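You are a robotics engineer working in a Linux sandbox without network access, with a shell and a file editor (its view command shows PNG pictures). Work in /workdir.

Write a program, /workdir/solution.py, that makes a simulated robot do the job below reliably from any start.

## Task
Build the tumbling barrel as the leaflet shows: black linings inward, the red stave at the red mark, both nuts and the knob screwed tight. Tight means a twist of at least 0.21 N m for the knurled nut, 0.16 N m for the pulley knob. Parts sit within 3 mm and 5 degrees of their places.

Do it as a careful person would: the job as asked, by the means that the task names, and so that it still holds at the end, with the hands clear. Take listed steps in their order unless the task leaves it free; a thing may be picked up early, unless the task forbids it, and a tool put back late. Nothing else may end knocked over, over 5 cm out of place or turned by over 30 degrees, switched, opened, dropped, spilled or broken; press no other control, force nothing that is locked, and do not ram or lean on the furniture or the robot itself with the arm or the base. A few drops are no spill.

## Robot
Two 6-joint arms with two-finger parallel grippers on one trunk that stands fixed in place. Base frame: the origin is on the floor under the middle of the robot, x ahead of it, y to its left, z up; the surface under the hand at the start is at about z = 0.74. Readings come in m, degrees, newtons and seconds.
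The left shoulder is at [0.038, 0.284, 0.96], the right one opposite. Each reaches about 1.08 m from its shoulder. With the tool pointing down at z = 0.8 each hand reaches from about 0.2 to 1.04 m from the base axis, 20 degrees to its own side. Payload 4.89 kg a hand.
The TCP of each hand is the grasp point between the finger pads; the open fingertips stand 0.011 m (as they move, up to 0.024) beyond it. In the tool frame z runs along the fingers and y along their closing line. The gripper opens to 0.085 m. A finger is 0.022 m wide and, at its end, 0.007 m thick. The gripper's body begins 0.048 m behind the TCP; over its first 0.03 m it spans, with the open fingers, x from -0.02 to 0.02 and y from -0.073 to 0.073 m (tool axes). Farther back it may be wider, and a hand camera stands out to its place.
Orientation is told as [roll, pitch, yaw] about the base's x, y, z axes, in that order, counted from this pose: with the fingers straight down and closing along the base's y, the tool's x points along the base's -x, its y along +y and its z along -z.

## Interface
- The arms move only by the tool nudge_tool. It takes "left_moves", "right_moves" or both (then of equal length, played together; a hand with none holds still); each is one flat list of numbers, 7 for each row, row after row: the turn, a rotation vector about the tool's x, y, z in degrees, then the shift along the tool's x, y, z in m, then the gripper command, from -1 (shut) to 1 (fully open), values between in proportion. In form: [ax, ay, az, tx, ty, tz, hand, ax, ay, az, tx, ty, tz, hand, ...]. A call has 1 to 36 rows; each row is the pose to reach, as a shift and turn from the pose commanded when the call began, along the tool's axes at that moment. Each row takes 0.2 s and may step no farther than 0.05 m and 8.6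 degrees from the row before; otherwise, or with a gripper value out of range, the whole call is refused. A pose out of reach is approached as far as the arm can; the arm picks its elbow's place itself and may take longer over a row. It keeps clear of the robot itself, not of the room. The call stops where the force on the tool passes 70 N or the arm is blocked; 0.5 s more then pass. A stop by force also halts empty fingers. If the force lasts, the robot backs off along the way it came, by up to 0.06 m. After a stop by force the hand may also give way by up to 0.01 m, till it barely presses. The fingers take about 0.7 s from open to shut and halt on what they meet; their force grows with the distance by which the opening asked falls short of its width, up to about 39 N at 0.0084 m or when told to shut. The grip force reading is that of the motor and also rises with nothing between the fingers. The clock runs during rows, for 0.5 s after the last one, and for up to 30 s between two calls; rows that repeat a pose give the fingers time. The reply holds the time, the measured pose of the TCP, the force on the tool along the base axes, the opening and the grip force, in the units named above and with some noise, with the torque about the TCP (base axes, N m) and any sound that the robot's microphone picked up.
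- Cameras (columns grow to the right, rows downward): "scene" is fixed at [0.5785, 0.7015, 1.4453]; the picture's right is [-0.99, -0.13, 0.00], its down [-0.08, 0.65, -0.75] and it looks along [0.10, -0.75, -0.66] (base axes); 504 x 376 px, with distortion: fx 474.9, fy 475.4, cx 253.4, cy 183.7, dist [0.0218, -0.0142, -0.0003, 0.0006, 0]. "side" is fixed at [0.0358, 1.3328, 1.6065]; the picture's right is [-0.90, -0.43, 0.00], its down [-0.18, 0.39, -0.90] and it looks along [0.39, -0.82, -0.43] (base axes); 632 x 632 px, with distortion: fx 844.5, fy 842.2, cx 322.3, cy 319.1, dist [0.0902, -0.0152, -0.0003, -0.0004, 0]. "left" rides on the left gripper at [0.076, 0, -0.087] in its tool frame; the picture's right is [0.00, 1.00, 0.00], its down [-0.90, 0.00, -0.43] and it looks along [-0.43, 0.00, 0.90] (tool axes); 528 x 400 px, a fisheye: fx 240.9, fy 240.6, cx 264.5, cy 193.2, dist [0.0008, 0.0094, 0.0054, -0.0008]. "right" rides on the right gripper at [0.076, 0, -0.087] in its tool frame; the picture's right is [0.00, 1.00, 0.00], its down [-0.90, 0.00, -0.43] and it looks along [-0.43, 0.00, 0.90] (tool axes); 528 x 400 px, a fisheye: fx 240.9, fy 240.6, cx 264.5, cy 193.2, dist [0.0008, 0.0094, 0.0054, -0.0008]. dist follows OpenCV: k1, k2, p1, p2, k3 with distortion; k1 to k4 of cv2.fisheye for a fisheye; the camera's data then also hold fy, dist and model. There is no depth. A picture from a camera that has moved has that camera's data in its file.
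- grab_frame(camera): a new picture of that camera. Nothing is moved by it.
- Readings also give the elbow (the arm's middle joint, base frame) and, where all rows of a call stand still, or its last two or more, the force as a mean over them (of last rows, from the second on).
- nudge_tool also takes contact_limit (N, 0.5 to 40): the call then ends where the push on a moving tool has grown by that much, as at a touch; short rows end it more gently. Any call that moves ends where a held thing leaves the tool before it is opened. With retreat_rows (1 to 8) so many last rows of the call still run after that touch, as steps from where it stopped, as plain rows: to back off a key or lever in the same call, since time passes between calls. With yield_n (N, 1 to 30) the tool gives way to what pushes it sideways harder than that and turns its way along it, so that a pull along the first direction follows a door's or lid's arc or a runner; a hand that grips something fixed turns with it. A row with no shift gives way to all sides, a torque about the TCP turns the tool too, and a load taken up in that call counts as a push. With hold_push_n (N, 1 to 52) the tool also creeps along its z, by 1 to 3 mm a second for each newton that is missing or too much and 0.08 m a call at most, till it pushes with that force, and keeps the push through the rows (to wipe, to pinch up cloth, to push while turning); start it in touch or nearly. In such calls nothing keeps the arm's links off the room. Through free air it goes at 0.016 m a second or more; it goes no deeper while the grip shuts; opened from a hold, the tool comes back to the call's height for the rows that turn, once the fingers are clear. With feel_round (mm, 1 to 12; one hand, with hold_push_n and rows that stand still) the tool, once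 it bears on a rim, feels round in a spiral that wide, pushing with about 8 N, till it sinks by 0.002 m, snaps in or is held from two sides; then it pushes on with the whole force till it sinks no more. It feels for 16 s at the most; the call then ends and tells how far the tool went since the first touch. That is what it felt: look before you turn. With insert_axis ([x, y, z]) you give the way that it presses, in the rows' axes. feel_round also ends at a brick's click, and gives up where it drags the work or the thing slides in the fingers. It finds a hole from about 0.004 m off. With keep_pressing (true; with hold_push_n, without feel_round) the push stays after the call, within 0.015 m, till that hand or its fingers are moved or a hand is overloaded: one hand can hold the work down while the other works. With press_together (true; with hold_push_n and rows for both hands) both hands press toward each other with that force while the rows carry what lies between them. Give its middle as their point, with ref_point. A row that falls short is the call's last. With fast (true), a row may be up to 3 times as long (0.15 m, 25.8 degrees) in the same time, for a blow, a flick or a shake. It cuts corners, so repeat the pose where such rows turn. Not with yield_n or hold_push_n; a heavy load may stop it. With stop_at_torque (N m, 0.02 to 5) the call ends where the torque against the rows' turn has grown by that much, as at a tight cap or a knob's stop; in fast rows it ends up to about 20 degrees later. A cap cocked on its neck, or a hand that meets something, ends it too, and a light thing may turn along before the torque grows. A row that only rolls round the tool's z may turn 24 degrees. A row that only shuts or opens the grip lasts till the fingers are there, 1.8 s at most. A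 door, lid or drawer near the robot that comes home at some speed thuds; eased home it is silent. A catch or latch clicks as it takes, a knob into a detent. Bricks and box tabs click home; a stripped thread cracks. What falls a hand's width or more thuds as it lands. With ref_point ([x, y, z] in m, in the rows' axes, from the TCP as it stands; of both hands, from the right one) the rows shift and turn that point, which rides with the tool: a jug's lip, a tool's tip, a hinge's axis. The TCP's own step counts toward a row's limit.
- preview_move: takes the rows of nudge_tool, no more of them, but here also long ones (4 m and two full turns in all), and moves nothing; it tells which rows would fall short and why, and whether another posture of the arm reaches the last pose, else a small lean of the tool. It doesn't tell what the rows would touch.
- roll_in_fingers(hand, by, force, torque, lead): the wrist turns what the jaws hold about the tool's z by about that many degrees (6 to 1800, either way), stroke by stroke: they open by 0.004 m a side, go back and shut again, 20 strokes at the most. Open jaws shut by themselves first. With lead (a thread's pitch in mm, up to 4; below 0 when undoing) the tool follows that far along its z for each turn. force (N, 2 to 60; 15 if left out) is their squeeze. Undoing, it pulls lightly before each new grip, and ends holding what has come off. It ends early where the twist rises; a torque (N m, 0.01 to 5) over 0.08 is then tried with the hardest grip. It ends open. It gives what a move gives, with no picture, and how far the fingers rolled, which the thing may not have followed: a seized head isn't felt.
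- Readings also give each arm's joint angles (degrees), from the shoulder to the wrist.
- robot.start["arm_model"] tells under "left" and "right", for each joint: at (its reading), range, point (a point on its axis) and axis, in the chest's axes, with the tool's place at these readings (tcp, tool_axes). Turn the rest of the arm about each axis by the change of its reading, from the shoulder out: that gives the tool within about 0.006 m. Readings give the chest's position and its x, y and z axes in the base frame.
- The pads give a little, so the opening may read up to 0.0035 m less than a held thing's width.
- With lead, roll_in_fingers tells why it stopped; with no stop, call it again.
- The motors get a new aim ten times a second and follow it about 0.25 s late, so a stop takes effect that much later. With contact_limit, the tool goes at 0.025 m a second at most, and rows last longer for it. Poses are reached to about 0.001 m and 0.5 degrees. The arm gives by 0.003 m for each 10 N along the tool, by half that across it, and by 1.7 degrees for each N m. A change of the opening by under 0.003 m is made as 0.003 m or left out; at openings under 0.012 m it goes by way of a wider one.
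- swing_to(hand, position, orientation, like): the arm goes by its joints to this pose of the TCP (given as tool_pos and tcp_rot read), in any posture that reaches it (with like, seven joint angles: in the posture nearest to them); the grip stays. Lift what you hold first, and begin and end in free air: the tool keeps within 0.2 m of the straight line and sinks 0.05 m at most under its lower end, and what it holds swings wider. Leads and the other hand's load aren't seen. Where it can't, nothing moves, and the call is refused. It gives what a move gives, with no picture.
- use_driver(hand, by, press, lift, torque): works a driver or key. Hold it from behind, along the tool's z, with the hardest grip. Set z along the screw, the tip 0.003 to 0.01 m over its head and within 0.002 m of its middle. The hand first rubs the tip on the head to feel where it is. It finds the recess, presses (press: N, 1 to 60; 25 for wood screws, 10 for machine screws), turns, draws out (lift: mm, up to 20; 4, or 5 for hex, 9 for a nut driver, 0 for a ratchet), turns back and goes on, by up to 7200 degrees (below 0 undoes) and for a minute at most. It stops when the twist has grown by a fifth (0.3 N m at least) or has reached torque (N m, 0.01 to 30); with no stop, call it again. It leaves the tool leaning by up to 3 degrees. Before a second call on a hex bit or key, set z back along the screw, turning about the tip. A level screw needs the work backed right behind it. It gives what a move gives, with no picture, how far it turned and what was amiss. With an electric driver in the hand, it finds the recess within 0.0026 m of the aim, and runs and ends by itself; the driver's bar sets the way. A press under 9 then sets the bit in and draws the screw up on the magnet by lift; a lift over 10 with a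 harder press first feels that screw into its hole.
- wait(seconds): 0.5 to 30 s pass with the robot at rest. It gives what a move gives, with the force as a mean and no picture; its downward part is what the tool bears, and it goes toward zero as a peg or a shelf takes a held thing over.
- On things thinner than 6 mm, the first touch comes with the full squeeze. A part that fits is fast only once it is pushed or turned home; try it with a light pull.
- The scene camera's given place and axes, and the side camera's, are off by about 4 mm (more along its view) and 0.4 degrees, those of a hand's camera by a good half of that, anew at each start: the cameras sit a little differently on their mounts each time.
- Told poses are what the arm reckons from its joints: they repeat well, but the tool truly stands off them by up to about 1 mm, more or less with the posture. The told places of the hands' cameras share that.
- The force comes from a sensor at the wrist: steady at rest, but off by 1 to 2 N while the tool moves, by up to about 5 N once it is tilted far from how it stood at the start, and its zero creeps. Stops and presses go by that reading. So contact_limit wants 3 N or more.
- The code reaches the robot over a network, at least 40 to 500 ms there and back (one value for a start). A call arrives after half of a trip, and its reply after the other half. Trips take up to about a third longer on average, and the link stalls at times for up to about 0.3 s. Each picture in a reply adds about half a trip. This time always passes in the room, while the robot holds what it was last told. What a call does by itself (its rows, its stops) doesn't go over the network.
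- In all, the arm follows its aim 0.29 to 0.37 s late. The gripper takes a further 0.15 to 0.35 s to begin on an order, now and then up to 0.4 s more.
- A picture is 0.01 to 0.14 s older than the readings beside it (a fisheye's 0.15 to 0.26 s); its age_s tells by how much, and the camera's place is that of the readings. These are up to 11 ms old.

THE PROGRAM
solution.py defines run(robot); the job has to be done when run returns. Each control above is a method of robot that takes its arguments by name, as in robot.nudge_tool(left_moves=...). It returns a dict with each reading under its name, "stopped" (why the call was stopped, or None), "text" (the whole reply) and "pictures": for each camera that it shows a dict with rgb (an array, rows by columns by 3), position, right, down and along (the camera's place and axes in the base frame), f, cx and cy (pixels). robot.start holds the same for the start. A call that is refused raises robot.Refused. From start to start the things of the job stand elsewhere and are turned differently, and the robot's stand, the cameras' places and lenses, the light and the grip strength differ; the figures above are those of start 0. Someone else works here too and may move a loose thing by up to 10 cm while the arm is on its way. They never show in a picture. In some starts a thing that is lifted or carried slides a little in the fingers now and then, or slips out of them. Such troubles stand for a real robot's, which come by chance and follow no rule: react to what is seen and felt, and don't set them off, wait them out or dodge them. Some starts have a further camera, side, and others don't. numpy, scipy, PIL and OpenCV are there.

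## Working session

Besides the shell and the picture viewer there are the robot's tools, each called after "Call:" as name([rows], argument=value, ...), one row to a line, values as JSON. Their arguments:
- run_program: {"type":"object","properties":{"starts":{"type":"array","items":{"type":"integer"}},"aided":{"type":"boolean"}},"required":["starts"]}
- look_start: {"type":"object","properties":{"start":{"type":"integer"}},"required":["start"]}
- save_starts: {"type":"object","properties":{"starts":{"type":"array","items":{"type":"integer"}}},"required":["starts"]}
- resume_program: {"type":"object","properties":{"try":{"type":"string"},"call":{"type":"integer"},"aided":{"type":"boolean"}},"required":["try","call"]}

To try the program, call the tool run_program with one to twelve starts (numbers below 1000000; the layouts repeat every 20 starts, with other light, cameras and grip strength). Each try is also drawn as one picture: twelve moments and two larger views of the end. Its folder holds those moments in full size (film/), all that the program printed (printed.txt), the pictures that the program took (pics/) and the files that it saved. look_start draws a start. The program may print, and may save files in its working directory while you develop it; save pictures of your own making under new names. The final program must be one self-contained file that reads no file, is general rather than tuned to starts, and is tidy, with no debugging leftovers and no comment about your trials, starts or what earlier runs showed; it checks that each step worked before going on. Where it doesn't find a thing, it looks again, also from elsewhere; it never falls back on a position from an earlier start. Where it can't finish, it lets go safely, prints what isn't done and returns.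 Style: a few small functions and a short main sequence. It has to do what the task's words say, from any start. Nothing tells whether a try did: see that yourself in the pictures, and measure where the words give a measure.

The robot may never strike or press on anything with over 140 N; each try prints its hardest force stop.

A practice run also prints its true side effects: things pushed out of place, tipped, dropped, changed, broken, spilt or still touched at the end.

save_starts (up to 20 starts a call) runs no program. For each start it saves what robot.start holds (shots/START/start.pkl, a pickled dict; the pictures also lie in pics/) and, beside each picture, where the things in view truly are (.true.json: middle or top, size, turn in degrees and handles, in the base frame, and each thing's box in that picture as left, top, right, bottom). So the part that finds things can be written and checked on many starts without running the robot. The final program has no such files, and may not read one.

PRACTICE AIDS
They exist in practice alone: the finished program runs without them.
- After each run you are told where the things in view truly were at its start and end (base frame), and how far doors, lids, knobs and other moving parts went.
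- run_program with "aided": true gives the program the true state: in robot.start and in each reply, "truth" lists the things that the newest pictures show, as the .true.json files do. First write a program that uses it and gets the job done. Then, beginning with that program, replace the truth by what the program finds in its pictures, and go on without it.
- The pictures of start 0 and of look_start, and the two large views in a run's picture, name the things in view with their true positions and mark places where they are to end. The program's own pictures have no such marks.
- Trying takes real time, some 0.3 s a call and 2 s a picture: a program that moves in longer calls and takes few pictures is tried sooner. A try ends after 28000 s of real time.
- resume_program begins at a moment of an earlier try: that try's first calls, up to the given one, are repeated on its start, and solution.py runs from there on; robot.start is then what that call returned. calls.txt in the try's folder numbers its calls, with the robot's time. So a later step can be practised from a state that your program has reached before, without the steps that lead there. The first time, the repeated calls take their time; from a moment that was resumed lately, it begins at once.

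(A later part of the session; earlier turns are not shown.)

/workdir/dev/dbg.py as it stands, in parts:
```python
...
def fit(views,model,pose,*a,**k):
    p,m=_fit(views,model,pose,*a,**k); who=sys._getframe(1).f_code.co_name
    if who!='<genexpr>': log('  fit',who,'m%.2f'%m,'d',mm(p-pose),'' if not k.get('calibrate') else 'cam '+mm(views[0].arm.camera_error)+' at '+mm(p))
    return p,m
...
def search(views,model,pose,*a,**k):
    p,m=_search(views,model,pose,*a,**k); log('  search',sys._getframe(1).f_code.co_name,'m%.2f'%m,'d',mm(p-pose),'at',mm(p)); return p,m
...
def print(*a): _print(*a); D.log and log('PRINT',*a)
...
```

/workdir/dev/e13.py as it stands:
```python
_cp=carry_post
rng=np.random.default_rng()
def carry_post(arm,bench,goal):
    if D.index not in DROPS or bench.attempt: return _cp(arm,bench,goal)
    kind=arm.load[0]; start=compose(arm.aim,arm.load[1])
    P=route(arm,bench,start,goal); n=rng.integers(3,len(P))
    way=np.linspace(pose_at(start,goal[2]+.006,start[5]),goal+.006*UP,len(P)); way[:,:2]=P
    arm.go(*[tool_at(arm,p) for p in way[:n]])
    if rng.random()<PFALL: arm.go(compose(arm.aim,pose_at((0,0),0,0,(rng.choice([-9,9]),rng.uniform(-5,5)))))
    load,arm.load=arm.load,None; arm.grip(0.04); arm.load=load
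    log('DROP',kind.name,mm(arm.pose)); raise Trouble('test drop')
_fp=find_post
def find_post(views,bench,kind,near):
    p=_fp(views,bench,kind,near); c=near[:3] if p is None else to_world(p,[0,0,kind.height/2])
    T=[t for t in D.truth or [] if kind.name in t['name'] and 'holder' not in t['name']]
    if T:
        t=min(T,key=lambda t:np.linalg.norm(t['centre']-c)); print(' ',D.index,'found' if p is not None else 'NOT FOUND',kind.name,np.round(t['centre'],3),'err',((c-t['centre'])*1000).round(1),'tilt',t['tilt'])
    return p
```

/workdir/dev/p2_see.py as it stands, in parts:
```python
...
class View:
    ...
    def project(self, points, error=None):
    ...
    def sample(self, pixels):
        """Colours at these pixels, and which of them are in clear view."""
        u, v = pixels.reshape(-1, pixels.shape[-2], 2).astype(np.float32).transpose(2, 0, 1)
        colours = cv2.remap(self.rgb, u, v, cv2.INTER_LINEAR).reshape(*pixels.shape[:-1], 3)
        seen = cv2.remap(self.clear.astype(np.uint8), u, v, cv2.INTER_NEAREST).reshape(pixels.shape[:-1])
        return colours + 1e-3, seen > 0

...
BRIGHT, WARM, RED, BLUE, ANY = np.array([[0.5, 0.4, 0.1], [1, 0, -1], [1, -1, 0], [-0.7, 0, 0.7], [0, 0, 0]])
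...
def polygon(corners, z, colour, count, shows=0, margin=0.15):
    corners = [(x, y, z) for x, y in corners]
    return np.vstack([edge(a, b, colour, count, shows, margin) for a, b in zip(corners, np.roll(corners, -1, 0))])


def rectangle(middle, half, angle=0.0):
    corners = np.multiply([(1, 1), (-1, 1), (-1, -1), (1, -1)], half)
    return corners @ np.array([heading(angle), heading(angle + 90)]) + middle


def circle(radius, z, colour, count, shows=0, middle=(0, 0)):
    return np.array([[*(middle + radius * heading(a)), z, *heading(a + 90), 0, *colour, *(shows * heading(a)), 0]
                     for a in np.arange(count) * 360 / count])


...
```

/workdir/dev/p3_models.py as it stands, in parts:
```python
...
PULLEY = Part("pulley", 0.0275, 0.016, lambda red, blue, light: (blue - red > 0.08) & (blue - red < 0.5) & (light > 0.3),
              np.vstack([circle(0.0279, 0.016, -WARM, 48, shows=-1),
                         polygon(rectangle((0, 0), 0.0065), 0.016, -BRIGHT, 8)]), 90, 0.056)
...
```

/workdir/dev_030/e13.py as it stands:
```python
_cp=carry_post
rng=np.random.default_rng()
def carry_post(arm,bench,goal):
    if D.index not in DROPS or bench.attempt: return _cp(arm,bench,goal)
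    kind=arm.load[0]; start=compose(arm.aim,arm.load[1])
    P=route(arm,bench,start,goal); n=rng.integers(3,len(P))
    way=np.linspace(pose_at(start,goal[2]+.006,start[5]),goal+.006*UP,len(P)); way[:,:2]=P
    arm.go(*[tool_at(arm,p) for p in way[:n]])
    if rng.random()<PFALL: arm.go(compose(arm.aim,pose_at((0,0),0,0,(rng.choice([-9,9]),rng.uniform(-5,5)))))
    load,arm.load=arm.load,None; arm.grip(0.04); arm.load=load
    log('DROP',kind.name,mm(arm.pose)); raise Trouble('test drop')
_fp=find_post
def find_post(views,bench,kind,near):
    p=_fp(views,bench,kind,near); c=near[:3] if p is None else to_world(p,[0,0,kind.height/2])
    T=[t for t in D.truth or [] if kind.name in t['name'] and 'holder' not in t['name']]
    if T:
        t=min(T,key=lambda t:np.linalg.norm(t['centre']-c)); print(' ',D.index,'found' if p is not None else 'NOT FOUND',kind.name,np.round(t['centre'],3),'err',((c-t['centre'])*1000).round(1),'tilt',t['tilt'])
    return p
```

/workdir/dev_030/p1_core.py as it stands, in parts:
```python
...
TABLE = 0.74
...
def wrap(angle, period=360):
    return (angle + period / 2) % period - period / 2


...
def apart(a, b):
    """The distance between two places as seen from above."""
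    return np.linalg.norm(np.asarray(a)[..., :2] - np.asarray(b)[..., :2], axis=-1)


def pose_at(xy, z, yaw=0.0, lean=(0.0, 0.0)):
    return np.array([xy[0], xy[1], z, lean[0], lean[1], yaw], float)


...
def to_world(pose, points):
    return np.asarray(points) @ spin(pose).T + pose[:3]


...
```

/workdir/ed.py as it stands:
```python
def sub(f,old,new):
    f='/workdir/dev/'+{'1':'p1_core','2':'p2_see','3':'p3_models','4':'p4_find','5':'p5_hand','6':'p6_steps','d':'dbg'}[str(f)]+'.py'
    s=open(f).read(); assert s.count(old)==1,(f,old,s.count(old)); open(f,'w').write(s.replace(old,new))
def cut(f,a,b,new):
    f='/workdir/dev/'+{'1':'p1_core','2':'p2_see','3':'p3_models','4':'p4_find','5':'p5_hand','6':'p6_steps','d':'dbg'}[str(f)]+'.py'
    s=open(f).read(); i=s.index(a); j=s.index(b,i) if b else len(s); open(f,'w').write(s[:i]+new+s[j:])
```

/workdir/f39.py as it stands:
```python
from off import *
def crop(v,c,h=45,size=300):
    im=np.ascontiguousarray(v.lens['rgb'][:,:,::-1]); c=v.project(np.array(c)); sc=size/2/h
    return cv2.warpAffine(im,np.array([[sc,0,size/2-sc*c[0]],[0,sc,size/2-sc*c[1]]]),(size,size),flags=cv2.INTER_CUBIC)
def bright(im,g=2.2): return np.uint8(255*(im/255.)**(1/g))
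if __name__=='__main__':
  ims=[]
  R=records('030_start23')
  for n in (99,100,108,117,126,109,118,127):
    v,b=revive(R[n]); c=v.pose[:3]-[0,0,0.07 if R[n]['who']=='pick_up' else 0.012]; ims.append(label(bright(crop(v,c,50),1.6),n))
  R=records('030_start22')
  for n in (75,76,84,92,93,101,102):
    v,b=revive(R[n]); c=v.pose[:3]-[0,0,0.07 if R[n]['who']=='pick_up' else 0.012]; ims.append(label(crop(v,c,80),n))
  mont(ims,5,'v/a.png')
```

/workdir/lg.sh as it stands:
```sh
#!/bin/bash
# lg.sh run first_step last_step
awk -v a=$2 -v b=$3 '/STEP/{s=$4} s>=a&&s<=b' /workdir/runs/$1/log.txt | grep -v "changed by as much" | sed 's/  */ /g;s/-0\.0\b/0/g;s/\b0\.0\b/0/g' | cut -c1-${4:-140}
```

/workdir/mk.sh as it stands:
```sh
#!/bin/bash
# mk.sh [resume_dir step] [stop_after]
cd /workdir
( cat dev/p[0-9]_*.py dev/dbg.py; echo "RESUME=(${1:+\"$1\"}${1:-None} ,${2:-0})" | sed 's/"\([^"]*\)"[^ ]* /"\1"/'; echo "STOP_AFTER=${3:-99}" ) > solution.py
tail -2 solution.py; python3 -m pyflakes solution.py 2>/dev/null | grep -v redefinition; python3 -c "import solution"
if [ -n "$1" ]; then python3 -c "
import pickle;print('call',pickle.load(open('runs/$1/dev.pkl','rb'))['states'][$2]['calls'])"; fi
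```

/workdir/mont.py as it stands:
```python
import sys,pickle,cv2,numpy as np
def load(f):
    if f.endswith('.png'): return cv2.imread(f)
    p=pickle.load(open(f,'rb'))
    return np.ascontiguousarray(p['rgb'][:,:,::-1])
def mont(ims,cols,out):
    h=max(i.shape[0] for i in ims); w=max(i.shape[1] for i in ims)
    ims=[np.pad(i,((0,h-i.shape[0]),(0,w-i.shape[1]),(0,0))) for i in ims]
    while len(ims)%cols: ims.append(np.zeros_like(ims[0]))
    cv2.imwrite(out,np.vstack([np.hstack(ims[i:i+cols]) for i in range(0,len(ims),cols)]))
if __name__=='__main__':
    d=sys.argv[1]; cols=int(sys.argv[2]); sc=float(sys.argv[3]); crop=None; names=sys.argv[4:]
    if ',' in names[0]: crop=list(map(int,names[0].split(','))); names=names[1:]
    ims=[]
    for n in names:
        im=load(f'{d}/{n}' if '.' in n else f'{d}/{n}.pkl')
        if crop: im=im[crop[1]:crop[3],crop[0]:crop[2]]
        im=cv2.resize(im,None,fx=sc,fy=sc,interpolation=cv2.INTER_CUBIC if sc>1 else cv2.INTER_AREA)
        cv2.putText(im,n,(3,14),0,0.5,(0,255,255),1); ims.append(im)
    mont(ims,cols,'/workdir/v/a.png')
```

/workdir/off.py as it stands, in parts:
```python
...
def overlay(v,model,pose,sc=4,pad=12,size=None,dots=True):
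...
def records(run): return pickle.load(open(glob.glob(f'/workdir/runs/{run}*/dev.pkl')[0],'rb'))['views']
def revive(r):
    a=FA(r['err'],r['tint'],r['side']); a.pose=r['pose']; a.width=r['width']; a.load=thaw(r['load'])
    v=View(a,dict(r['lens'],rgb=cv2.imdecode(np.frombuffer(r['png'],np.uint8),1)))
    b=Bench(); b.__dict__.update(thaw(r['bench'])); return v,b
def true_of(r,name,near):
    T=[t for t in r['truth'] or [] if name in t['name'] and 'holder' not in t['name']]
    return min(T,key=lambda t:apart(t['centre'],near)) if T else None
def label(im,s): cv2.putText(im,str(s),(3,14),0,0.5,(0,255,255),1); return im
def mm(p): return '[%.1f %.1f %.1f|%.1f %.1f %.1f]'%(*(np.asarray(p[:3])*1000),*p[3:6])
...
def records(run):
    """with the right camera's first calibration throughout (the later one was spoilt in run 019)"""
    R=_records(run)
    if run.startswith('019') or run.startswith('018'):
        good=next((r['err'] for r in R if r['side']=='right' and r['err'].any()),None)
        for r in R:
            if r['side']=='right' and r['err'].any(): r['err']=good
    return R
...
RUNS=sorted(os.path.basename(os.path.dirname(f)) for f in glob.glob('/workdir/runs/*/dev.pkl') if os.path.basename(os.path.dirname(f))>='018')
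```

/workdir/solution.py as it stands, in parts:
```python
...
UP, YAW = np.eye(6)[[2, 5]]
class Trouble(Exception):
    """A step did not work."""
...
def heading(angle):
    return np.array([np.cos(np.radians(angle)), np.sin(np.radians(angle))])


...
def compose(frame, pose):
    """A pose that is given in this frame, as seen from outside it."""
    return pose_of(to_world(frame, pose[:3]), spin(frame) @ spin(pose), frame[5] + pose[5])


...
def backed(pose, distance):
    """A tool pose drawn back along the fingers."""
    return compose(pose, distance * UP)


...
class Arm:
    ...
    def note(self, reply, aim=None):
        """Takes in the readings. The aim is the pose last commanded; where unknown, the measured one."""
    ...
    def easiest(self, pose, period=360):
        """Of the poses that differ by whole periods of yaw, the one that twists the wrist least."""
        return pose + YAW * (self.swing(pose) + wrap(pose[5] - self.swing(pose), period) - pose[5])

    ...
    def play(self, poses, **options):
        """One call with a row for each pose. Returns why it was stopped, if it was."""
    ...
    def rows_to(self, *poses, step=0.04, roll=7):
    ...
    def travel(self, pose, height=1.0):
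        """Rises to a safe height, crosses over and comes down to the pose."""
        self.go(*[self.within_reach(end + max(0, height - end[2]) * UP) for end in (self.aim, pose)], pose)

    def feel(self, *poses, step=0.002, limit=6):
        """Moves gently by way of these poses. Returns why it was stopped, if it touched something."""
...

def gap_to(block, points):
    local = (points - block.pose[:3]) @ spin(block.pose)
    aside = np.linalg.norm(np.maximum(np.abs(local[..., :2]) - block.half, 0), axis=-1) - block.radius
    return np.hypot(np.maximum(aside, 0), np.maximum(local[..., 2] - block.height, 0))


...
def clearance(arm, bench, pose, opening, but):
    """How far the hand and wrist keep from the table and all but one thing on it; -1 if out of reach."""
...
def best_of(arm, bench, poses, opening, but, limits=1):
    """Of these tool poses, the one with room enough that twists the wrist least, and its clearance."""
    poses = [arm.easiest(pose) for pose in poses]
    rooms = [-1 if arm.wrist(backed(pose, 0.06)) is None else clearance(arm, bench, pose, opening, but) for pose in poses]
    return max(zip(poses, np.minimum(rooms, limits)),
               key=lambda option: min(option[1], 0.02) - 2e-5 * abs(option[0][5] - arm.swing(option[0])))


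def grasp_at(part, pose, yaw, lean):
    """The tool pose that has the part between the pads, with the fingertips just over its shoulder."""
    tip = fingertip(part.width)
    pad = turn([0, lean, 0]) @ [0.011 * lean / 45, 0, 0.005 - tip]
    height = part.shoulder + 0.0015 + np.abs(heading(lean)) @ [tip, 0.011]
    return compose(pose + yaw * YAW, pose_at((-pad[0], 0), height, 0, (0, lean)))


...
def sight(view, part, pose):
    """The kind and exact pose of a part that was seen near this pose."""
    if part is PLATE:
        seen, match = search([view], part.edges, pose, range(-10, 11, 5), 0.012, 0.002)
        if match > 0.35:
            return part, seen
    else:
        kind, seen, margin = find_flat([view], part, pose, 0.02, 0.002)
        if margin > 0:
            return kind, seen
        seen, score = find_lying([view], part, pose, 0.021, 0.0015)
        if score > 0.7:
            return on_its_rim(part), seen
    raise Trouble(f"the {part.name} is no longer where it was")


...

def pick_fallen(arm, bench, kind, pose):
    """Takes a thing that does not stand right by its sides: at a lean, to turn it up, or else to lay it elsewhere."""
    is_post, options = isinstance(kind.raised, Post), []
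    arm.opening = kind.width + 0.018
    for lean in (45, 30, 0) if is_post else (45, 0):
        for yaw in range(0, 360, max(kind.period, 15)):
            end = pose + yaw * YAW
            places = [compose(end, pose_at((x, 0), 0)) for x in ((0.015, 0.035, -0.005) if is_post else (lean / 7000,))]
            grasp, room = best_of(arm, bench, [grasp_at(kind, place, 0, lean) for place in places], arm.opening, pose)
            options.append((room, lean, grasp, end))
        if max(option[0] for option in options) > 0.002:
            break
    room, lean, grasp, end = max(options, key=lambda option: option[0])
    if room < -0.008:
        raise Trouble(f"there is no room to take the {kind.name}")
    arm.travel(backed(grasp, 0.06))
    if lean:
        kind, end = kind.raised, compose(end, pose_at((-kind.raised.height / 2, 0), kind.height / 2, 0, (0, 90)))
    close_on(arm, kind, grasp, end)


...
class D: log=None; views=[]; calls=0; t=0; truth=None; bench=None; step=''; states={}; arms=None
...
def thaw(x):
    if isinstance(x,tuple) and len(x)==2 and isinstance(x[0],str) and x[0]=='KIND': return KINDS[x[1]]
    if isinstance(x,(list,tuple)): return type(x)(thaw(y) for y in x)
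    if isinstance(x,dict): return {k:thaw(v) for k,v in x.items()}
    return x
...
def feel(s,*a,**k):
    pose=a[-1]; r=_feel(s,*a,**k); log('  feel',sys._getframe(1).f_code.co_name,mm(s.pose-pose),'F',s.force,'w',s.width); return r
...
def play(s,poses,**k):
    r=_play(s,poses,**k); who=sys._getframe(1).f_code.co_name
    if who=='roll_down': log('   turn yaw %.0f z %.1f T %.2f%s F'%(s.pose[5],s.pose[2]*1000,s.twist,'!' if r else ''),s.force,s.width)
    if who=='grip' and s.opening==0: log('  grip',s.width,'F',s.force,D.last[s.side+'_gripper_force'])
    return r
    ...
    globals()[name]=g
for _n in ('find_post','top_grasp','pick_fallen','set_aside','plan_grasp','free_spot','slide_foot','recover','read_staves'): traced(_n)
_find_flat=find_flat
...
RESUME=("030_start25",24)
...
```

```bash
cd /workdir; cat > f47.py <<'E'
from off import *
from f39 import crop,bright
R=records('035_start25'); ims=[]
for n in (1,13,14,36,37):
    r=R[n]; v,b=revive(r); t=true_of(r,'belt',v.pose); print(n,t)
    ims.append(label(crop(v,t['centre'],70,300),n))
for n,yaw in ((13,5.4),(36,23.7)):
    r=R[n]; v,b=revive(r); t=true_of(r,'belt',v.pose)
    for y in (yaw,t['yaw']):
        p,m=fit([v],PULLEY.edges,pose_at(t['centre'],TABLE,y)); print(n,y,mm(p),m)
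        ims.append(overlay(v,PULLEY.edges,p,size=300))
mont(ims,5,'v/a.png')
E
python3 f47.py | cut -c1-200
```

```text
1 {'name': 'belt pulley', 'centre': [0.56, -0.386, 0.748], 'size': [0.055, 0.055, 0.016], 'yaw': 43.0, 'tilt': 0, 'foot_top_z': [0.74, 0.756]}
13 {'name': 'belt pulley', 'centre': [0.561, -0.191, 0.748], 'size': [0.055, 0.055, 0.016], 'yaw': 14.0, 'tilt': 0, 'foot_top_z': [0.74, 0.756]}
14 {'name': 'belt pulley', 'centre': [0.607, 0.002, 0.987], 'size': [0.055, 0.055, 0.016], 'yaw': 5.0, 'tilt': 0, 'foot_top_z': [0.979, 0.995]}
36 {'name': 'belt pulley', 'centre': [0.462, -0.209, 0.748], 'size': [0.055, 0.055, 0.016], 'yaw': 23.0, 'tilt': 0, 'foot_top_z': [0.74, 0.756]}
37 {'name': 'belt pulley', 'centre': [0.608, 0.003, 0.985], 'size': [0.055, 0.055, 0.016], 'yaw': -4.0, 'tilt': 0, 'foot_top_z': [0.977, 0.994]}
13 5.4 [560.9 -191.6 740.0|0.0 0.0 7.2] 0.5967741935483871
13 14.0 [560.8 -191.5 740.0|0.0 0.0 8.5] 0.6129032258064516
36 23.7 [461.9 -208.9 740.0|0.0 0.0 23.7] 0.7580645161290323
36 23.0 [461.9 -208.9 740.0|0.0 0.0 23.8] 0.7580645161290323
```

View /workdir/v/a.png

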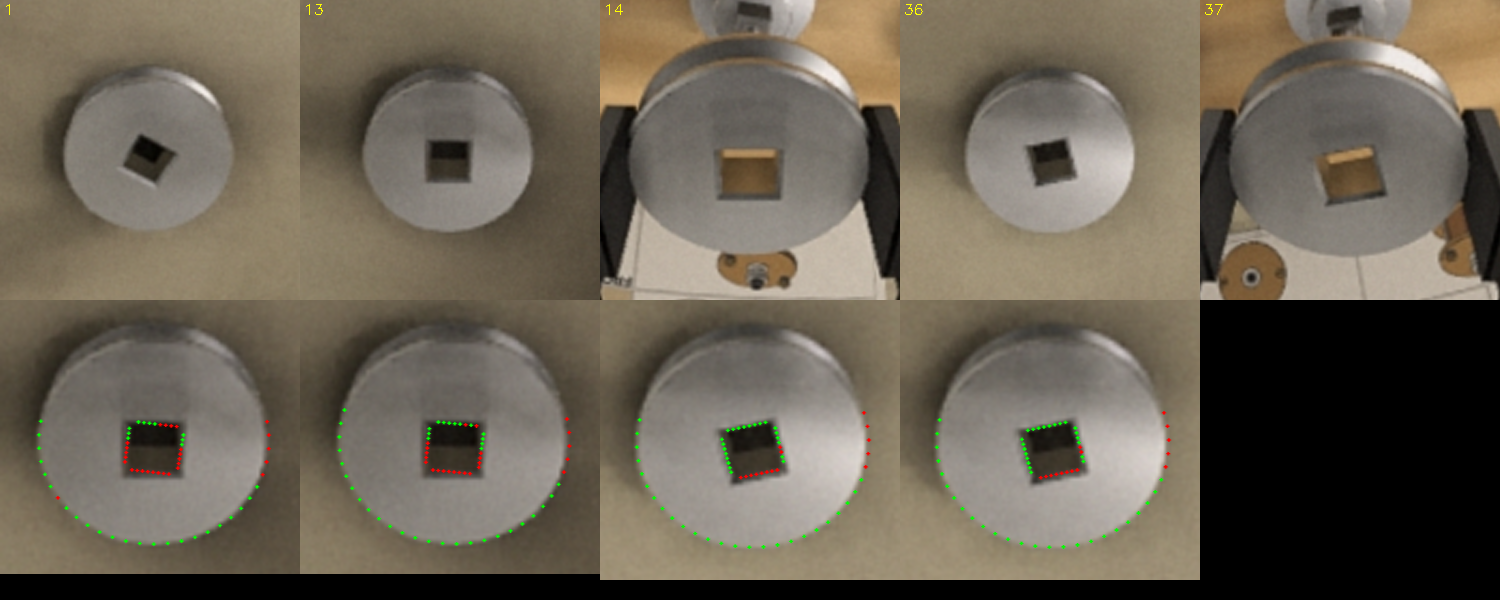

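```bash
cd /workdir; cat > f48.py <<'E'
from off import *
S=[]
for run in RUNS:
    try: R=records(run)
    except Exception as e: continue
    for r in R:
        if r['who']=='pick_up' and abs(r['width']-0.078)<0.0015 and r['truth']:
            try: v,b=revive(r)
            except Exception as e: continue
            t=true_of(r,'belt',v.pose)
            if t and t['tilt']==0 and apart(t['centre'],v.pose)<0.05: S.append((run,r['n'],v,t))
print(len(S))
for half in (.0065,.0068,.0071):
  M=np.vstack([circle(0.0279, 0.016, -WARM, 48, shows=-1),polygon(rectangle((0, 0), half), 0.016, -BRIGHT, 8)])
  E=[];E2=[];Ms=[];P=[]
  for run,n,v,t in S:
    p,m=search([v],M,pose_at(t['centre'],TABLE,0),range(0,90,5),.02,.002); E.append(wrap(p[5]-t['yaw'],90)); Ms.append(m); P.append(apart(p,t['centre'])*1000)
    q,_=fit([v],M,p,(5,),(4,4)); q,_=fit([v],M,p,(5,),(7,)); E2.append(wrap(q[5]-t['yaw'],90))
  print(half,'yaw',np.round(E,0).astype(int),'\n  refit',np.round(E2,0).astype(int),'\n  m',np.round(np.sort(Ms)[:8],2),'pos',np.round(np.mean(P),2),np.round(max(P),2))
E
python3 f48.py
```

```text
35
0.0065 yaw [-1 -1  1 -3  1  0 -1  0  1 -2  0  3  0  0 -1 -1  3 -2 -1  0  0  0  0 -1  0  4 -1  3  0  2  0  2  2 -5  0] 
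  refit [-1  1  2  1  0  0  0  0  3 -2  0 -1  0  0 -1  0 -2 -1 -3  0 -1  0 -1  0  0  2  0  1  0  2  0  1  2 -4  2] 
  m [0.63 0.74 0.75 0.77 0.82 0.83 0.84 0.87] pos 0.7 1.45
0.0068 yaw [-4 -4  1 -3  0  2  1  1  5 -7  4  3  1 -6  3  0  8 -1 -3  3 -3  3  2  0  0  0  0  4  0  2  2  3  1 -1  1] 
  refit [-1  3  2  3  0 -3  0  0 -1 -3 -2 -2  0  1 -1 -1 -1  0 -1 -2  2 -3 -3 -1  0  3 -1 -1  1  0 -3 -1  3 -5  3] 
  m [0.66 0.74 0.77 0.78 0.79 0.79 0.8  0.8 ] pos 0.65 1.21
0.0071 yaw [ -7  -5  -2  -1  -3 -11   1  -2   5  -8  -5   5   2   5  -4  -5 -15   0  -5 -13  -9  -1  -4   6  -2   4  -3   2  -2   6 -13  -2   0  -2   4] 
  refit [-2  4  6  6  2 -2 -1  2 -3 -2  2 -3 -3 -3  3  3 -4 -5  2 -3  0  7  4 -3  2 -3  4 -5  3 -1 -3  3  6 -2 -3] 
  m [0.65 0.66 0.73 0.73 0.73 0.73 0.74 0.74] pos 0.59 1.26
```

```bash
cd /workdir; cat >> f48.py <<'E'
def square_turn(view,pose,lo,hi,pw):
    steps=np.arange(-0.012,0.0121,0.0004); x,y=np.meshgrid(steps,steps,indexing='ij')
    light=view.sample(view.project(to_world(pose,np.dstack([x,y,0*x+PULLEY.height]))))[0].mean(-1)
    g=np.gradient(ndimage.gaussian_filter(light,1)); g=g[0]+1j*g[1]
    band=np.maximum(abs(x),abs(y)); w=(band>lo)&(band<hi)
    return np.angle(np.sum(w*g**4/np.abs(g+1e-9)**(4-pw)),deg=True)/4
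F=[search([v],PULLEY.edges,pose_at(t['centre'],TABLE,0),range(0,90,5),.02,.002)[0] for run,n,v,t in S]
for lo,hi,pw in ((0,.011,2),(.005,.009,2),(.005,.009,1),(.0055,.01,2),(.004,.01,3)):
    E=[wrap(p[5]+square_turn(v,p,lo,hi,pw)-t['yaw'],90) for p,(run,n,v,t) in zip(F,S)]
    print(lo,hi,pw,np.round(E,0).astype(int),np.std(E).round(2))
E
sed -i 's/^for half in (.0065,.0068,.0071):/for half in ():/' f48.py; python3 f48.py
```

```text
35
0 0.011 2 [ 0  0  1 -1  1  0 -2 -1  0  0  0 -1  0 -1 -1 -1  0  0 -2  0  0  0 -1  0  0  2 -1  0  1  0  0  0  2  0  1] 0.84
0.005 0.009 2 [ 0  0  1 -1  1  0 -2 -1  0  0  0 -1  0 -1 -1 -1  1  0 -2  0  0  0 -1  0  0  2 -1  0  1  0  0  0  2  0  1] 0.86
0.005 0.009 1 [ 0  0  1 -1  1  0 -2 -1  0  0  0 -1  0 -1 -1 -1  0  0 -1  0  0  0  0  0  0  1 -1  0  1  0  0  0  2  0  1] 0.85
0.0055 0.01 2 [ 0  0  1 -1  1  0 -2 -1  0  0  0 -1  0 -1 -1 -1  0  0 -2  0  0  0 -1  0  0  2 -1  0  1  0  0  0  2  0  1] 0.85
0.004 0.01 3 [ 0  0  1 -1  1  0 -2 -1  0  1  0 -1  0 -1 -1 -1  1  0 -2  0  0  0 -1  0  1  2 -1  0  1  0  0  0  2 -1  0] 0.88
```

```bash
cd /workdir; python3 - <<'E'
from ed import *
sub(4,'def gap_to(','''def square_turn(view, pose):
    """By how much the pulley's square hole is turned from this pose, told by the slopes of brightness round it."""
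    points = np.insert(np.mgrid[-25:26, -25:26].transpose(1, 2, 0) * 0.0004, 2, PULLEY.height, -1)
    light = view.sample(view.project(to_world(pose, points)))[0].mean(-1)
    along, across = np.gradient(ndimage.gaussian_filter(light, 1))
    return np.angle(np.sum((along ** 2 + across ** 2) * np.exp(4j * np.arctan2(across, along))), deg=True) / 4


def gap_to(''')
sub(5,'''        if margin > 0:
            return kind, seen
''','''        if part is PULLEY and margin > -0.08:
            return kind, seen + square_turn(view, seen) * YAW
        if margin > 0:
            return kind, seen
''')
E
./mk.sh "" "" 8; (cat dev/e13.py; echo "DROPS=(3,5,6,8); PFALL=.8") >> solution.py
```

```text
RESUME=(None ,0)
STOP_AFTER=8
```

Call:
run_program(starts=[3,7,10,15], aided=true)

```text
start 3: the program ran to its end; ended at 931 s after 463 calls; force stops 0; side effects: none; picture: runs/036_start3/film.png
truly, at the start (base frame, m): barrel foot middle [0.736, -0.005, 0.824], turned -82.0 degrees; barrel stave middle [0.701, 0.29, 0.806], turned 83.0 degrees; barrel stave middle [0.751, 0.284, 0.806], turned 83.0 degrees; barrel stave middle [0.801, 0.278, 0.806], turned 83.0 degrees; barrel stave middle [0.85, 0.271, 0.806], turned 83.0 degrees; red hatch stave middle [0.692, 0.211, 0.806], turned 83.0 degrees; barrel stave middle [0.741, 0.204, 0.806], turned 83.0 degrees; barrel stave middle [0.791, 0.198, 0.806], turned 83.0 degrees; barrel stave middle [0.84, 0.192, 0.806], turned 83.0 degrees; lifter bar middle [0.744, 0.35, 0.8], turned -97.0 degrees; lifter bar middle [0.824, 0.34, 0.8], turned -97.0 degrees; barrel top plate middle [0.759, -0.259, 0.776], turned -164.0 degrees; nylon spacer middle [0.549, -0.161, 0.744], turned -51.0 degrees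; nylon spacer middle [0.569, 0.108, 0.744], turned 99.0 degrees; belt pulley middle [0.642, -0.476, 0.748], turned -113.0 degrees; knurled nut middle [0.535, -0.229, 0.746], turned 163.0 degrees
truly, at the end (base frame, m): barrel foot middle [0.722, -0.001, 0.824], turned -82.0 degrees; barrel stave middle [0.701, 0.29, 0.806], turned 83.0 degrees; barrel stave middle [0.751, 0.284, 0.806], turned 83.0 degrees; barrel stave middle [0.801, 0.278, 0.806], turned 83.0 degrees; barrel stave middle [0.85, 0.271, 0.806], turned 83.0 degrees; red hatch stave middle [0.647, -0.115, 0.745], turned 77.0 degrees; barrel stave middle [0.741, 0.204, 0.806], turned 83.0 degrees; barrel stave middle [0.791, 0.198, 0.806], turned 83.0 degrees; barrel stave middle [0.84, 0.192, 0.806], turned 83.0 degrees; lifter bar middle [0.718, 0.029, 0.806], turned 98.0 degrees; lifter bar middle [0.727, -0.031, 0.806], turned 99.0 degrees; barrel top plate middle [0.759, -0.259, 0.776], turned -164.0 degrees; nylon spacer middle [0.549, -0.161, 0.744], turned -51.0 degrees; nylon spacer middle [0.555, 0.11, 0.744], turned 67.0 degrees; belt pulley middle [0.642, -0.476, 0.748], turned -113.0 degrees; knurled nut middle [0.535, -0.229, 0.746], turned 163.0 degrees
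Trouble with a lifter bar: test drop.
  3 found lifter bar [0.623 0.107 0.746] err [-0.2 -0.1  0.1] tilt 90
  3 found lifter bar [0.572 0.384 0.794] err [ 0.1 -0.4  0. ] tilt 180
Trouble with a stave: test drop.
  5 found stave [ 0.647 -0.115  0.745] err [-0.5 -0.3  0.8] tilt 90
Trouble with a stave: something is in the way to the stave.
  5 found stave [ 0.647 -0.115  0.745] err [-0.4 -0.5  0.3] tilt 90
Trouble with a stave: something is in the way to the stave.
  5 found stave [ 0.647 -0.115  0.745] err [-0.4 -0.3  1.6] tilt 90
Trouble with a stave: something is in the way to the stave.
  5 found stave [ 0.647 -0.115  0.745] err [-0.6 -0.3  0.1] tilt 90
Trouble with a stave: something is in the way to the stave.
  5 found stave [ 0.647 -0.115  0.745] err [-0.4 -0.5  0.4] tilt 90
Trouble with a stave: something is in the way to the stave.
  5 found stave [ 0.647 -0.115  0.745] err [-0.4 -0.5  0.6] tilt 90
Trouble with a stave: something is in the way to the stave.
Not done: a stave, a stave, a stave, a stave, a stave, a stave, a stave, a stave, clearing the left hand, the top plate, the spacer, the spacer, the nut, the nut, tightening the nut, tightening the nut, tightening the nut, tightening the nut, tightening the nut, the pulley, the knob, tightening the knob, tightening the knob, clearing the right hand.
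calls 463 t 930.6 views 96

start 7: the program ran to its end; ended at 650 s after 332 calls; force stops 0; side effects: none; picture: runs/036_start7/film.png
truly, at the start (base frame, m): barrel foot middle [0.86, -0.002, 0.824], turned -100.0 degrees; barrel stave middle [0.709, 0.33, 0.806], turned 59.0 degrees; barrel stave middle [0.752, 0.305, 0.806], turned 59.0 degrees; barrel stave middle [0.795, 0.279, 0.806], turned 59.0 degrees; barrel stave middle [0.838, 0.253, 0.806], turned 59.0 degrees; red hatch stave middle [0.668, 0.262, 0.806], turned 59.0 degrees; barrel stave middle [0.711, 0.236, 0.806], turned 59.0 degrees; barrel stave middle [0.754, 0.21, 0.806], turned 59.0 degrees; barrel stave middle [0.796, 0.184, 0.806], turned 59.0 degrees; lifter bar middle [0.773, 0.368, 0.8], turned -121.0 degrees; lifter bar middle [0.841, 0.327, 0.8], turned -121.0 degrees; barrel top plate middle [0.85, -0.255, 0.776], turned -90.0 degrees; nylon spacer middle [0.634, -0.217, 0.744], turned 30.0 degrees; nylon spacer middle [0.691, -0.176, 0.744], turned 157.0 degrees; belt pulley middle [0.907, -0.531, 0.748], turned -167.0 degrees; knurled nut middle [0.678, -0.093, 0.746], turned -6.0 degrees
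truly, at the end (base frame, m): barrel foot middle [0.722, 0.0, 0.824], turned -99.0 degrees; barrel stave middle [0.709, 0.33, 0.806], turned 59.0 degrees; barrel stave middle [0.752, 0.305, 0.806], turned 59.0 degrees; barrel stave middle [0.795, 0.279, 0.806], turned 59.0 degrees; barrel stave middle [0.838, 0.253, 0.806], turned 59.0 degrees; red hatch stave middle [0.668, 0.262, 0.806], turned 59.0 degrees; barrel stave middle [0.711, 0.236, 0.806], turned 59.0 degrees; barrel stave middle [0.754, 0.21, 0.806], turned 59.0 degrees; barrel stave middle [0.796, 0.184, 0.806], turned 59.0 degrees; lifter bar middle [0.984, 0.4, 0.746], turned -23.0 degrees; lifter bar middle [0.841, 0.327, 0.8], turned -121.0 degrees; barrel top plate middle [0.85, -0.255, 0.776], turned -90.0 degrees; nylon spacer middle [0.634, -0.217, 0.744], turned 30.0 degrees; nylon spacer middle [0.691, -0.176, 0.744], turned 157.0 degrees; belt pulley middle [0.907, -0.531, 0.748], turned -167.0 degrees; knurled nut middle [0.628, 0.147, 0.746], turned 9.0 degrees
Trouble with a lifter bar: test drop.
  3 found lifter bar [0.984 0.4   0.746] err [0.1 0.1 0.8] tilt 90
Trouble with a lifter bar: there is no room to take the lifter bar.
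  3 found lifter bar [0.984 0.4   0.746] err [0.3 0.6 1.4] tilt 90
Trouble with a lifter bar: there is no room to take the lifter bar.
  3 found lifter bar [0.984 0.4   0.746] err [0.4 0.9 1.5] tilt 90
Trouble with a lifter bar: there is no room to take the lifter bar.
  3 found lifter bar [0.984 0.4   0.746] err [-0.2 -0.4  0.7] tilt 90
Trouble with a lifter bar: there is no room to take the lifter bar.
  3 found lifter bar [0.984 0.4   0.746] err [-0.1 -0.5  0.4] tilt 90
Trouble with a lifter bar: there is no room to take the lifter bar.
  3 found lifter bar [0.984 0.4   0.746] err [0.3 0.1 1.2] tilt 90
Trouble with a lifter bar: there is no room to take the lifter bar.
Not done: a lifter bar, a lifter bar, a stave, a stave, a stave, a stave, a stave, a stave, a stave, a stave, clearing the left hand, the top plate, the spacer, the spacer, the nut, the nut, tightening the nut, tightening the nut, tightening the nut, tightening the nut, tightening the nut, the pulley, the knob, tightening the knob, tightening the knob, clearing the right hand.
calls 332 t 649.8 views 77

start 10: the program ran to its end; ended at 539 s after 312 calls; force stops 0; side effects: none; picture: runs/036_start10/film.png
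truly, at the start (base frame, m): barrel foot middle [0.724, -0.016, 0.824], turned -84.0 degrees; barrel stave middle [0.619, 0.251, 0.806], turned 91.0 degrees; barrel stave middle [0.669, 0.252, 0.806], turned 91.0 degrees; barrel stave middle [0.719, 0.253, 0.806], turned 91.0 degrees; barrel stave middle [0.769, 0.254, 0.806], turned 91.0 degrees; red hatch stave middle [0.621, 0.171, 0.806], turned 91.0 degrees; barrel stave middle [0.671, 0.172, 0.806], turned 91.0 degrees; barrel stave middle [0.721, 0.173, 0.806], turned 91.0 degrees; barrel stave middle [0.771, 0.174, 0.806], turned 91.0 degrees; lifter bar middle [0.652, 0.316, 0.8], turned -89.0 degrees; lifter bar middle [0.732, 0.318, 0.8], turned -89.0 degrees; barrel top plate middle [0.748, -0.256, 0.776], turned -92.0 degrees; nylon spacer middle [0.54, -0.03, 0.744], turned 36.0 degrees; nylon spacer middle [0.486, 0.048, 0.744], turned -16.0 degrees; belt pulley middle [0.867, -0.428, 0.748], turned 147.0 degrees; knurled nut middle [0.605, -0.273, 0.746], turned 54.0 degrees
truly, at the end (base frame, m): barrel foot middle [0.724, -0.016, 0.824], turned -84.0 degrees; barrel stave middle [0.619, 0.251, 0.806], turned 91.0 degrees; barrel stave middle [0.669, 0.252, 0.806], turned 91.0 degrees; barrel stave middle [0.719, 0.253, 0.806], turned 91.0 degrees; barrel stave middle [0.769, 0.254, 0.806], turned 91.0 degrees; red hatch stave middle [0.621, 0.171, 0.806], turned 91.0 degrees; barrel stave middle [0.671, 0.172, 0.806], turned 91.0 degrees; barrel stave middle [0.721, 0.173, 0.806], turned 91.0 degrees; barrel stave middle [0.771, 0.174, 0.806], turned 91.0 degrees; lifter bar middle [0.668, 0.077, 0.746], turned -49.0 degrees; lifter bar middle [0.732, 0.318, 0.8], turned -89.0 degrees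; barrel top plate middle [0.748, -0.256, 0.776], turned -92.0 degrees; nylon spacer middle [0.54, -0.03, 0.744], turned 36.0 degrees; nylon spacer middle [0.486, 0.048, 0.744], turned -16.0 degrees; belt pulley middle [0.867, -0.428, 0.748], turned 147.0 degrees; knurled nut middle [0.605, -0.273, 0.746], turned 54.0 degrees
Trouble with a lifter bar: test drop.
  3 found lifter bar [0.668 0.077 0.746] err [-0.7 -2.1  1. ] tilt 90
Trouble with a lifter bar: something is in the way to the lifter bar.
  3 found lifter bar [0.668 0.077 0.746] err [-0.2 -1.5  0.4] tilt 90
Trouble with a lifter bar: there is no room to take the lifter bar.
  3 found lifter bar [0.668 0.077 0.746] err [-0.4 -1.6  0.5] tilt 90
Trouble with a lifter bar: there is no room to take the lifter bar.
  3 found lifter bar [0.668 0.077 0.746] err [-0.3 -1.6  0.9] tilt 90
Trouble with a lifter bar: something is in the way to the lifter bar.
  3 found lifter bar [0.668 0.077 0.746] err [-0.3 -1.7  0.5] tilt 90
Trouble with a lifter bar: there is no room to take the lifter bar.
  3 found lifter bar [0.668 0.077 0.746] err [-0.3 -1.7  0.4] tilt 90
Trouble with a lifter bar: there is no room to take the lifter bar.
Not done: a lifter bar, a lifter bar, a stave, a stave, a stave, a stave, a stave, a stave, a stave, a stave, clearing the left hand, the top plate, the spacer, the spacer, the nut, the nut, tightening the nut, tightening the nut, tightening the nut, tightening the nut, tightening the nut, the pulley, the knob, tightening the knob, tightening the knob, clearing the right hand.
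calls 312 t 538.5 views 69

start 15: the program ran to its end; ended at 1062 s after 535 calls; force stops 0; side effects: none; picture: runs/036_start15/film.png
truly, at the start (base frame, m): barrel foot middle [0.753, -0.017, 0.824], turned 179.0 degrees; barrel stave middle [0.614, 0.236, 0.806], turned 114.0 degrees; barrel stave middle [0.659, 0.256, 0.806], turned 114.0 degrees; barrel stave middle [0.705, 0.276, 0.806], turned 114.0 degrees; barrel stave middle [0.751, 0.297, 0.806], turned 114.0 degrees; red hatch stave middle [0.646, 0.163, 0.806], turned 114.0 degrees; barrel stave middle [0.692, 0.183, 0.806], turned 114.0 degrees; barrel stave middle [0.738, 0.203, 0.806], turned 114.0 degrees; barrel stave middle [0.783, 0.224, 0.806], turned 114.0 degrees; lifter bar middle [0.619, 0.31, 0.8], turned -66.0 degrees; lifter bar middle [0.692, 0.342, 0.8], turned -66.0 degrees; barrel top plate middle [0.729, -0.251, 0.776], turned -94.0 degrees; nylon spacer middle [0.587, 0.024, 0.744], turned -1.0 degrees; nylon spacer middle [0.83, -0.394, 0.744], turned 147.0 degrees; belt pulley middle [0.678, -0.471, 0.748], turned 56.0 degrees; knurled nut middle [0.555, -0.24, 0.746], turned -82.0 degrees
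truly, at the end (base frame, m): barrel foot middle [0.721, -0.007, 0.824], turned 180.0 degrees; barrel stave middle [0.614, 0.236, 0.806], turned 114.0 degrees; barrel stave middle [0.659, 0.256, 0.806], turned 114.0 degrees; barrel stave middle [0.705, 0.276, 0.806], turned 114.0 degrees; barrel stave middle [0.751, 0.297, 0.806], turned 114.0 degrees; red hatch stave middle [0.59, 0.04, 0.745], turned 1.0 degrees; barrel stave middle [0.692, 0.183, 0.806], turned 114.0 degrees; barrel stave middle [0.738, 0.203, 0.806], turned 114.0 degrees; barrel stave middle [0.783, 0.224, 0.806], turned 114.0 degrees; lifter bar middle [0.751, -0.007, 0.806], turned -90.0 degrees; lifter bar middle [0.691, -0.006, 0.806], turned -90.0 degrees; barrel top plate middle [0.729, -0.251, 0.776], turned -94.0 degrees; nylon spacer middle [0.537, 0.024, 0.744], turned -1.0 degrees; nylon spacer middle [0.83, -0.394, 0.744], turned 147.0 degrees; belt pulley middle [0.678, -0.471, 0.748], turned 56.0 degrees; knurled nut middle [0.555, -0.24, 0.746], turned -82.0 degrees
Trouble with a lifter bar: test drop.
  3 found lifter bar [0.762 0.443 0.746] err [-0.8  0.8  0.5] tilt 90
  3 found lifter bar [0.884 0.374 0.794] err [-0.7  0.6  0. ] tilt 180
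Trouble with a lifter bar: the lifter bar has slipped out of the fingers.
  4 found lifter bar [0.85  0.278 0.794] err [0.6 0.6 0. ] tilt 0
Trouble with a stave: test drop.
  5 found stave [0.59  0.04  0.745] err [0.5 0.3 0.4] tilt 90
Trouble with a stave: something is in the way to the stave.
  5 found stave [0.59  0.04  0.745] err [0.3 0.7 1. ] tilt 90
Trouble with a stave: something is in the way to the stave.
  5 found stave [0.59  0.04  0.745] err [0.4 0.7 1.1] tilt 90
Trouble with a stave: something is in the way to the stave.
  5 found stave [0.59  0.04  0.745] err [0.4 0.5 0.7] tilt 90
Trouble with a stave: something is in the way to the stave.
  5 found stave [0.59  0.04  0.745] err [0.6 0.8 0.9] tilt 90
Trouble with a stave: something is in the way to the stave.
  5 found stave [0.59  0.04  0.745] err [0.4 0.5 1. ] tilt 90
Trouble with a stave: something is in the way to the stave.
Not done: a stave, a stave, a stave, a stave, a stave, a stave, a stave, a stave, clearing the left hand, the top plate, the spacer, the spacer, the nut, the nut, tightening the nut, tightening the nut, tightening the nut, tightening the nut, tightening the nut, the pulley, the knob, tightening the knob, tightening the knob, clearing the right hand.
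calls 535 t 1061.4 views 109
```

```bash
cd /workdir; for r in 036_start3:5 036_start15:5 036_start10:3; do echo == $r; ./lg.sh ${r%:*} ${r#*:} ${r#*:} 170 | grep -E "find_post|feel close_on|TROUBLE|DROP| grip" | head -9; done; grep -n "nudge" runs/036_start3/calls.txt | sed -n '1,2p' | cut -c1-300; cat > f49.py <<'E'
from off import *
from f39 import crop,bright
ims=[]
for run,st,c in (('036_start3','5',[.647,-.115,.745]),('036_start15','5',[.59,.04,.745]),('036_start10','3',[.668,.077,.745]),('036_start7','3',[.984,.4,.745])):
    S=[r for r in records(run) if r['who']=='views_round' and r['step'].split()[0]==st][:5]
    ims+=[label(crop(revive(S[k])[0],c,120,330),run) for k in (2,3)]
mont(ims,4,'v/a.png')
E
python3 f49.py
```

```text
== 036_start3:5
199 430 feel close_on [-0.2 -0.1 -0.1|0.1 0.1 0] F [-0.4 -0.8 0.5] w 0.026
200 432 grip 0.0101 F [ 0. -0.8 0.5] 20.1
204 442 DROP stave [625.3 -19.6 893.2|-6.4 6.6 -63.5]
245 510 fit find_post m0.36 d [-9.6 7.9 -13.2|13.7 12.7 -15.3] 
245 510 fit find_post m0.23 d [0.7 10.9 6.1|13.8 0.8 0.6] 
245 510 fit find_post m0.71 d [-1.8 1.3 0.1|0.1 -0.7 -1.1] 
245 510 find_post -> [588.0 -101.9 745.3|20.0 87.3 346.4]
248 523 feel close_on [-0.1 0.6 23.3|0.1 -0.1 0.1] F [-0.3 -1.3 2.2] w 0.0712
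248 523 TROUBLE in pick_fallen something is in the way to the stave
== 036_start15:5
265 550 feel close_on [0.3 0.1 0|-0.3 0.1 -0.2] F [0.1 0.7 0.4] w 0.0259
266 552 grip 0.0101 F [0. 0.5 0.1] 27.8
270 559 DROP stave [654.4 121.7 892.9|2.0 9.1 61.3]
303 620 fit find_post m0.37 d [2.4 2.2 -13.6|7.2 -4.3 -9.4] 
303 620 fit find_post m0.27 d [-13.9 3.3 -0.9|2.0 7.6 10.7] 
303 620 fit find_post m0.25 d [-7.9 -2.1 -3.1|-5.7 2.3 5.8] 
303 620 fit find_post m0.78 d [-0.7 1.7 -1.2|-0.1 1.1 5.3] 
303 620 find_post -> [589.2 100.3 745.1|89.7 2.0 -88.4]
307 638 feel close_on [0.1 -0.2 23.0|-0.3 -0.5 0.1] F [-0.5 -0.1 2.1] w 0.0711
== 036_start10:3
51 88 feel close_on [0.5 -0.2 0.1|-0.1 0 0] F [ 0.1 -0.3 0.6] w 0.0285
52 90 grip 0.012 F [-0.1 -0.3 0.8] 28.8
56 102 DROP lifter bar [611.5 70.8 881.1|-3.0 9.6 -45.2]
93 157 fit find_post m0.73 d [3.3 1.6 -1.4|1.4 1.3 20.5] 
93 157 fit find_post m0.73 d [3.8 1.7 -1.2|1.8 1.5 -5.1] 
93 157 fit find_post m0.67 d [3.4 1.8 -1.4|1.4 1.2 50.1] 
93 157 find_post -> [706.9 111.5 746.7|61.0 -65.9 140.4]
97 174 feel close_on [-11.9 -6.6 24.4|0.1 -0.2 0.3] F [1.7 0.3 0.5] w 0.0305
97 174 TROUBLE in pick_fallen something is in the way to the lifter bar
1:1 3.7 s nudge_tool
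4:4 8.1 s nudge_tool
```

View /workdir/v/a.png

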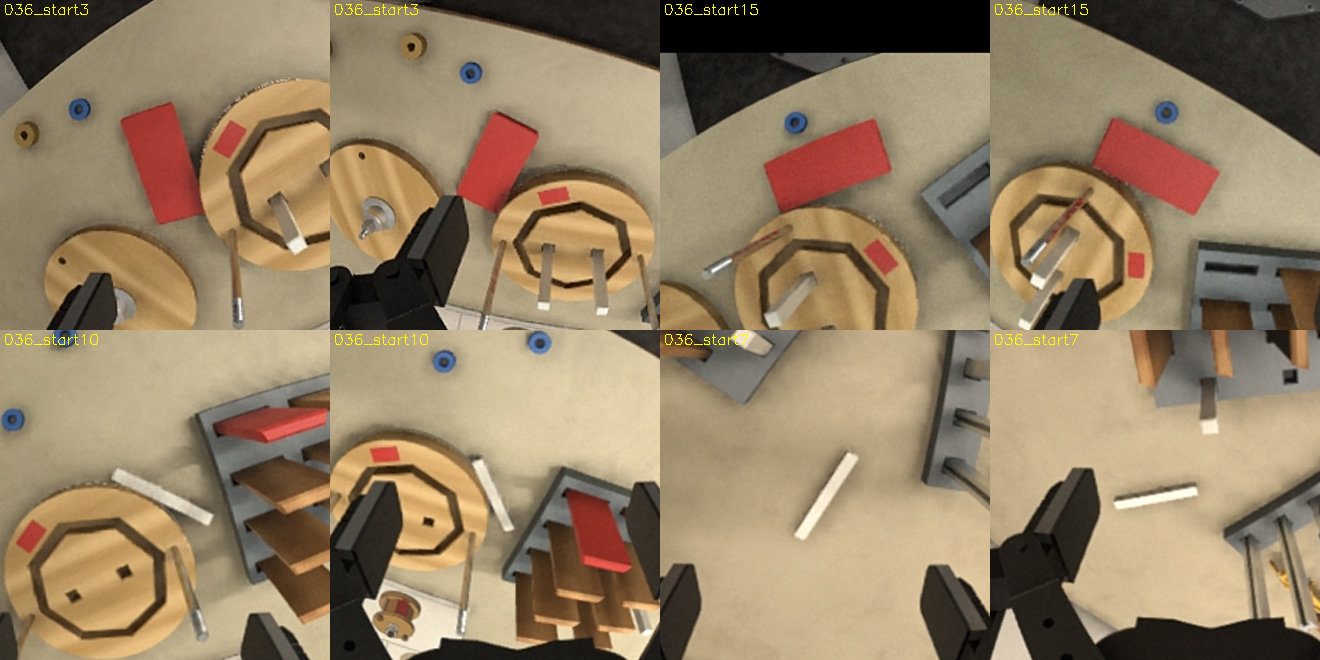

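```bash
cd /workdir; python3 - <<'E'
from ed import *
sub(5,'def pick_fallen(','''def draw_clear(arm, bench, kind, pose):
    """Draws a thing toward the open table, with the shut fingertips on its top."""
    ways = np.array([np.outer((0.02, 0.04, 0.06), [*heading(angle), 0]) for angle in range(0, 360, 15)])
    points = to_world(pose, np.outer((-1, 0, 1), (kind.radius, 0, 0))) + ways[:, :, None]
    room = np.min([bench.room(points), points[..., 0] - bench.front, 0.95 - apart(points, arm.base)], 0)
    shift = pose_at(ways[np.argmax(np.sum(np.sqrt(np.maximum(room, 0)), (1, 2))), -1], 0)
    top, places = kind._replace(width=0, shoulder=kind.height), [compose(pose, pose_at((0, y), 0)) for y in (-0.004, 0, 0.004)]
    for lean in (0, 25, 45):
        touches = [arm.easiest(grasp_at(top, place, yaw, lean)) for place in places for yaw in range(0, 360, 30)]
        touch, room = best_of(arm, bench, touches, 0, pose, [clearance(arm, bench, at + shift, 0, pose) for at in touches])
        if room > -0.005:
            arm.opening, bench.last_held = 0, pose + shift
            arm.travel(backed(touch, 0.03))
            arm.feel(touch - 0.004 * UP, limit=4)
            arm.play(arm.rows_to(arm.aim + shift, step=0.004), hold_push_n=5)
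            return


def pick_fallen(''')
sub(5,'''    if room < -0.008:
        raise Trouble(f"there is no room to take the {kind.name}")
    arm.travel(backed(grasp, 0.06))
    if lean:''','''    if room < -0.004:
        draw_clear(arm, bench, kind, pose)
        raise Trouble(f"there was no room to take the {kind.name}")
    arm.travel(backed(grasp, 0.06))
    if lean:''')
sub('d',"'pick_fallen',","'pick_fallen','draw_clear',")
E
cat > dev/e16.py <<'E'
# go on from a stored view: VIEW=n
_plan2=plan
def plan(left,right,bench):
    steps=_plan2(left,right,bench)
    r=pickle.load(open('/workdir/runs/%s/dev.pkl'%RESUME[0],'rb'))['views'][VIEW]
    bench.__dict__.update(thaw(r['bench'])); D.calls=r['call']
    a=left if r['side']=='left' else right; a.note(a.robot.start); a.opening=0.085; a.load=None; a.camera_error=r['err']
    return steps
_fp=find_post
def find_post(views,bench,kind,near):
    p=_fp(views,bench,kind,near); c=near[:3] if p is None else to_world(p,[0,0,kind.height/2])
    T=[t for t in D.truth or [] if kind.name in t['name'] and 'holder' not in t['name']]
    if T:
        t=min(T,key=lambda t:np.linalg.norm(t['centre']-c)); print(' ',D.index,'found' if p is not None else 'NOT FOUND',kind.name,np.round(t['centre'],3),'err',((c-t['centre'])*1000).round(1),'tilt',t['tilt'],'yaw',t['yaw'])
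    return p
E
cat > from.sh <<'E'
#!/bin/bash
# from.sh run step [k] [stop]: resume at the k-th views_round view of a step
cd /workdir; ./mk.sh $1 $2 ${4:-$2} >/dev/null
python3 - <<P
import pickle
R=pickle.load(open('runs/$1/dev.pkl','rb'))['views']
r=[r for r in R if r['who']=='views_round' and r['step'].split()[0]=='$2'][${3:-0}]
open('solution.py','a').write(open('dev/e16.py').read()+'VIEW=%d\n'%r['n']); print('call',r['call'])
P
E
chmod +x from.sh; ./from.sh 036_start10 3
```

```text
call 79
```

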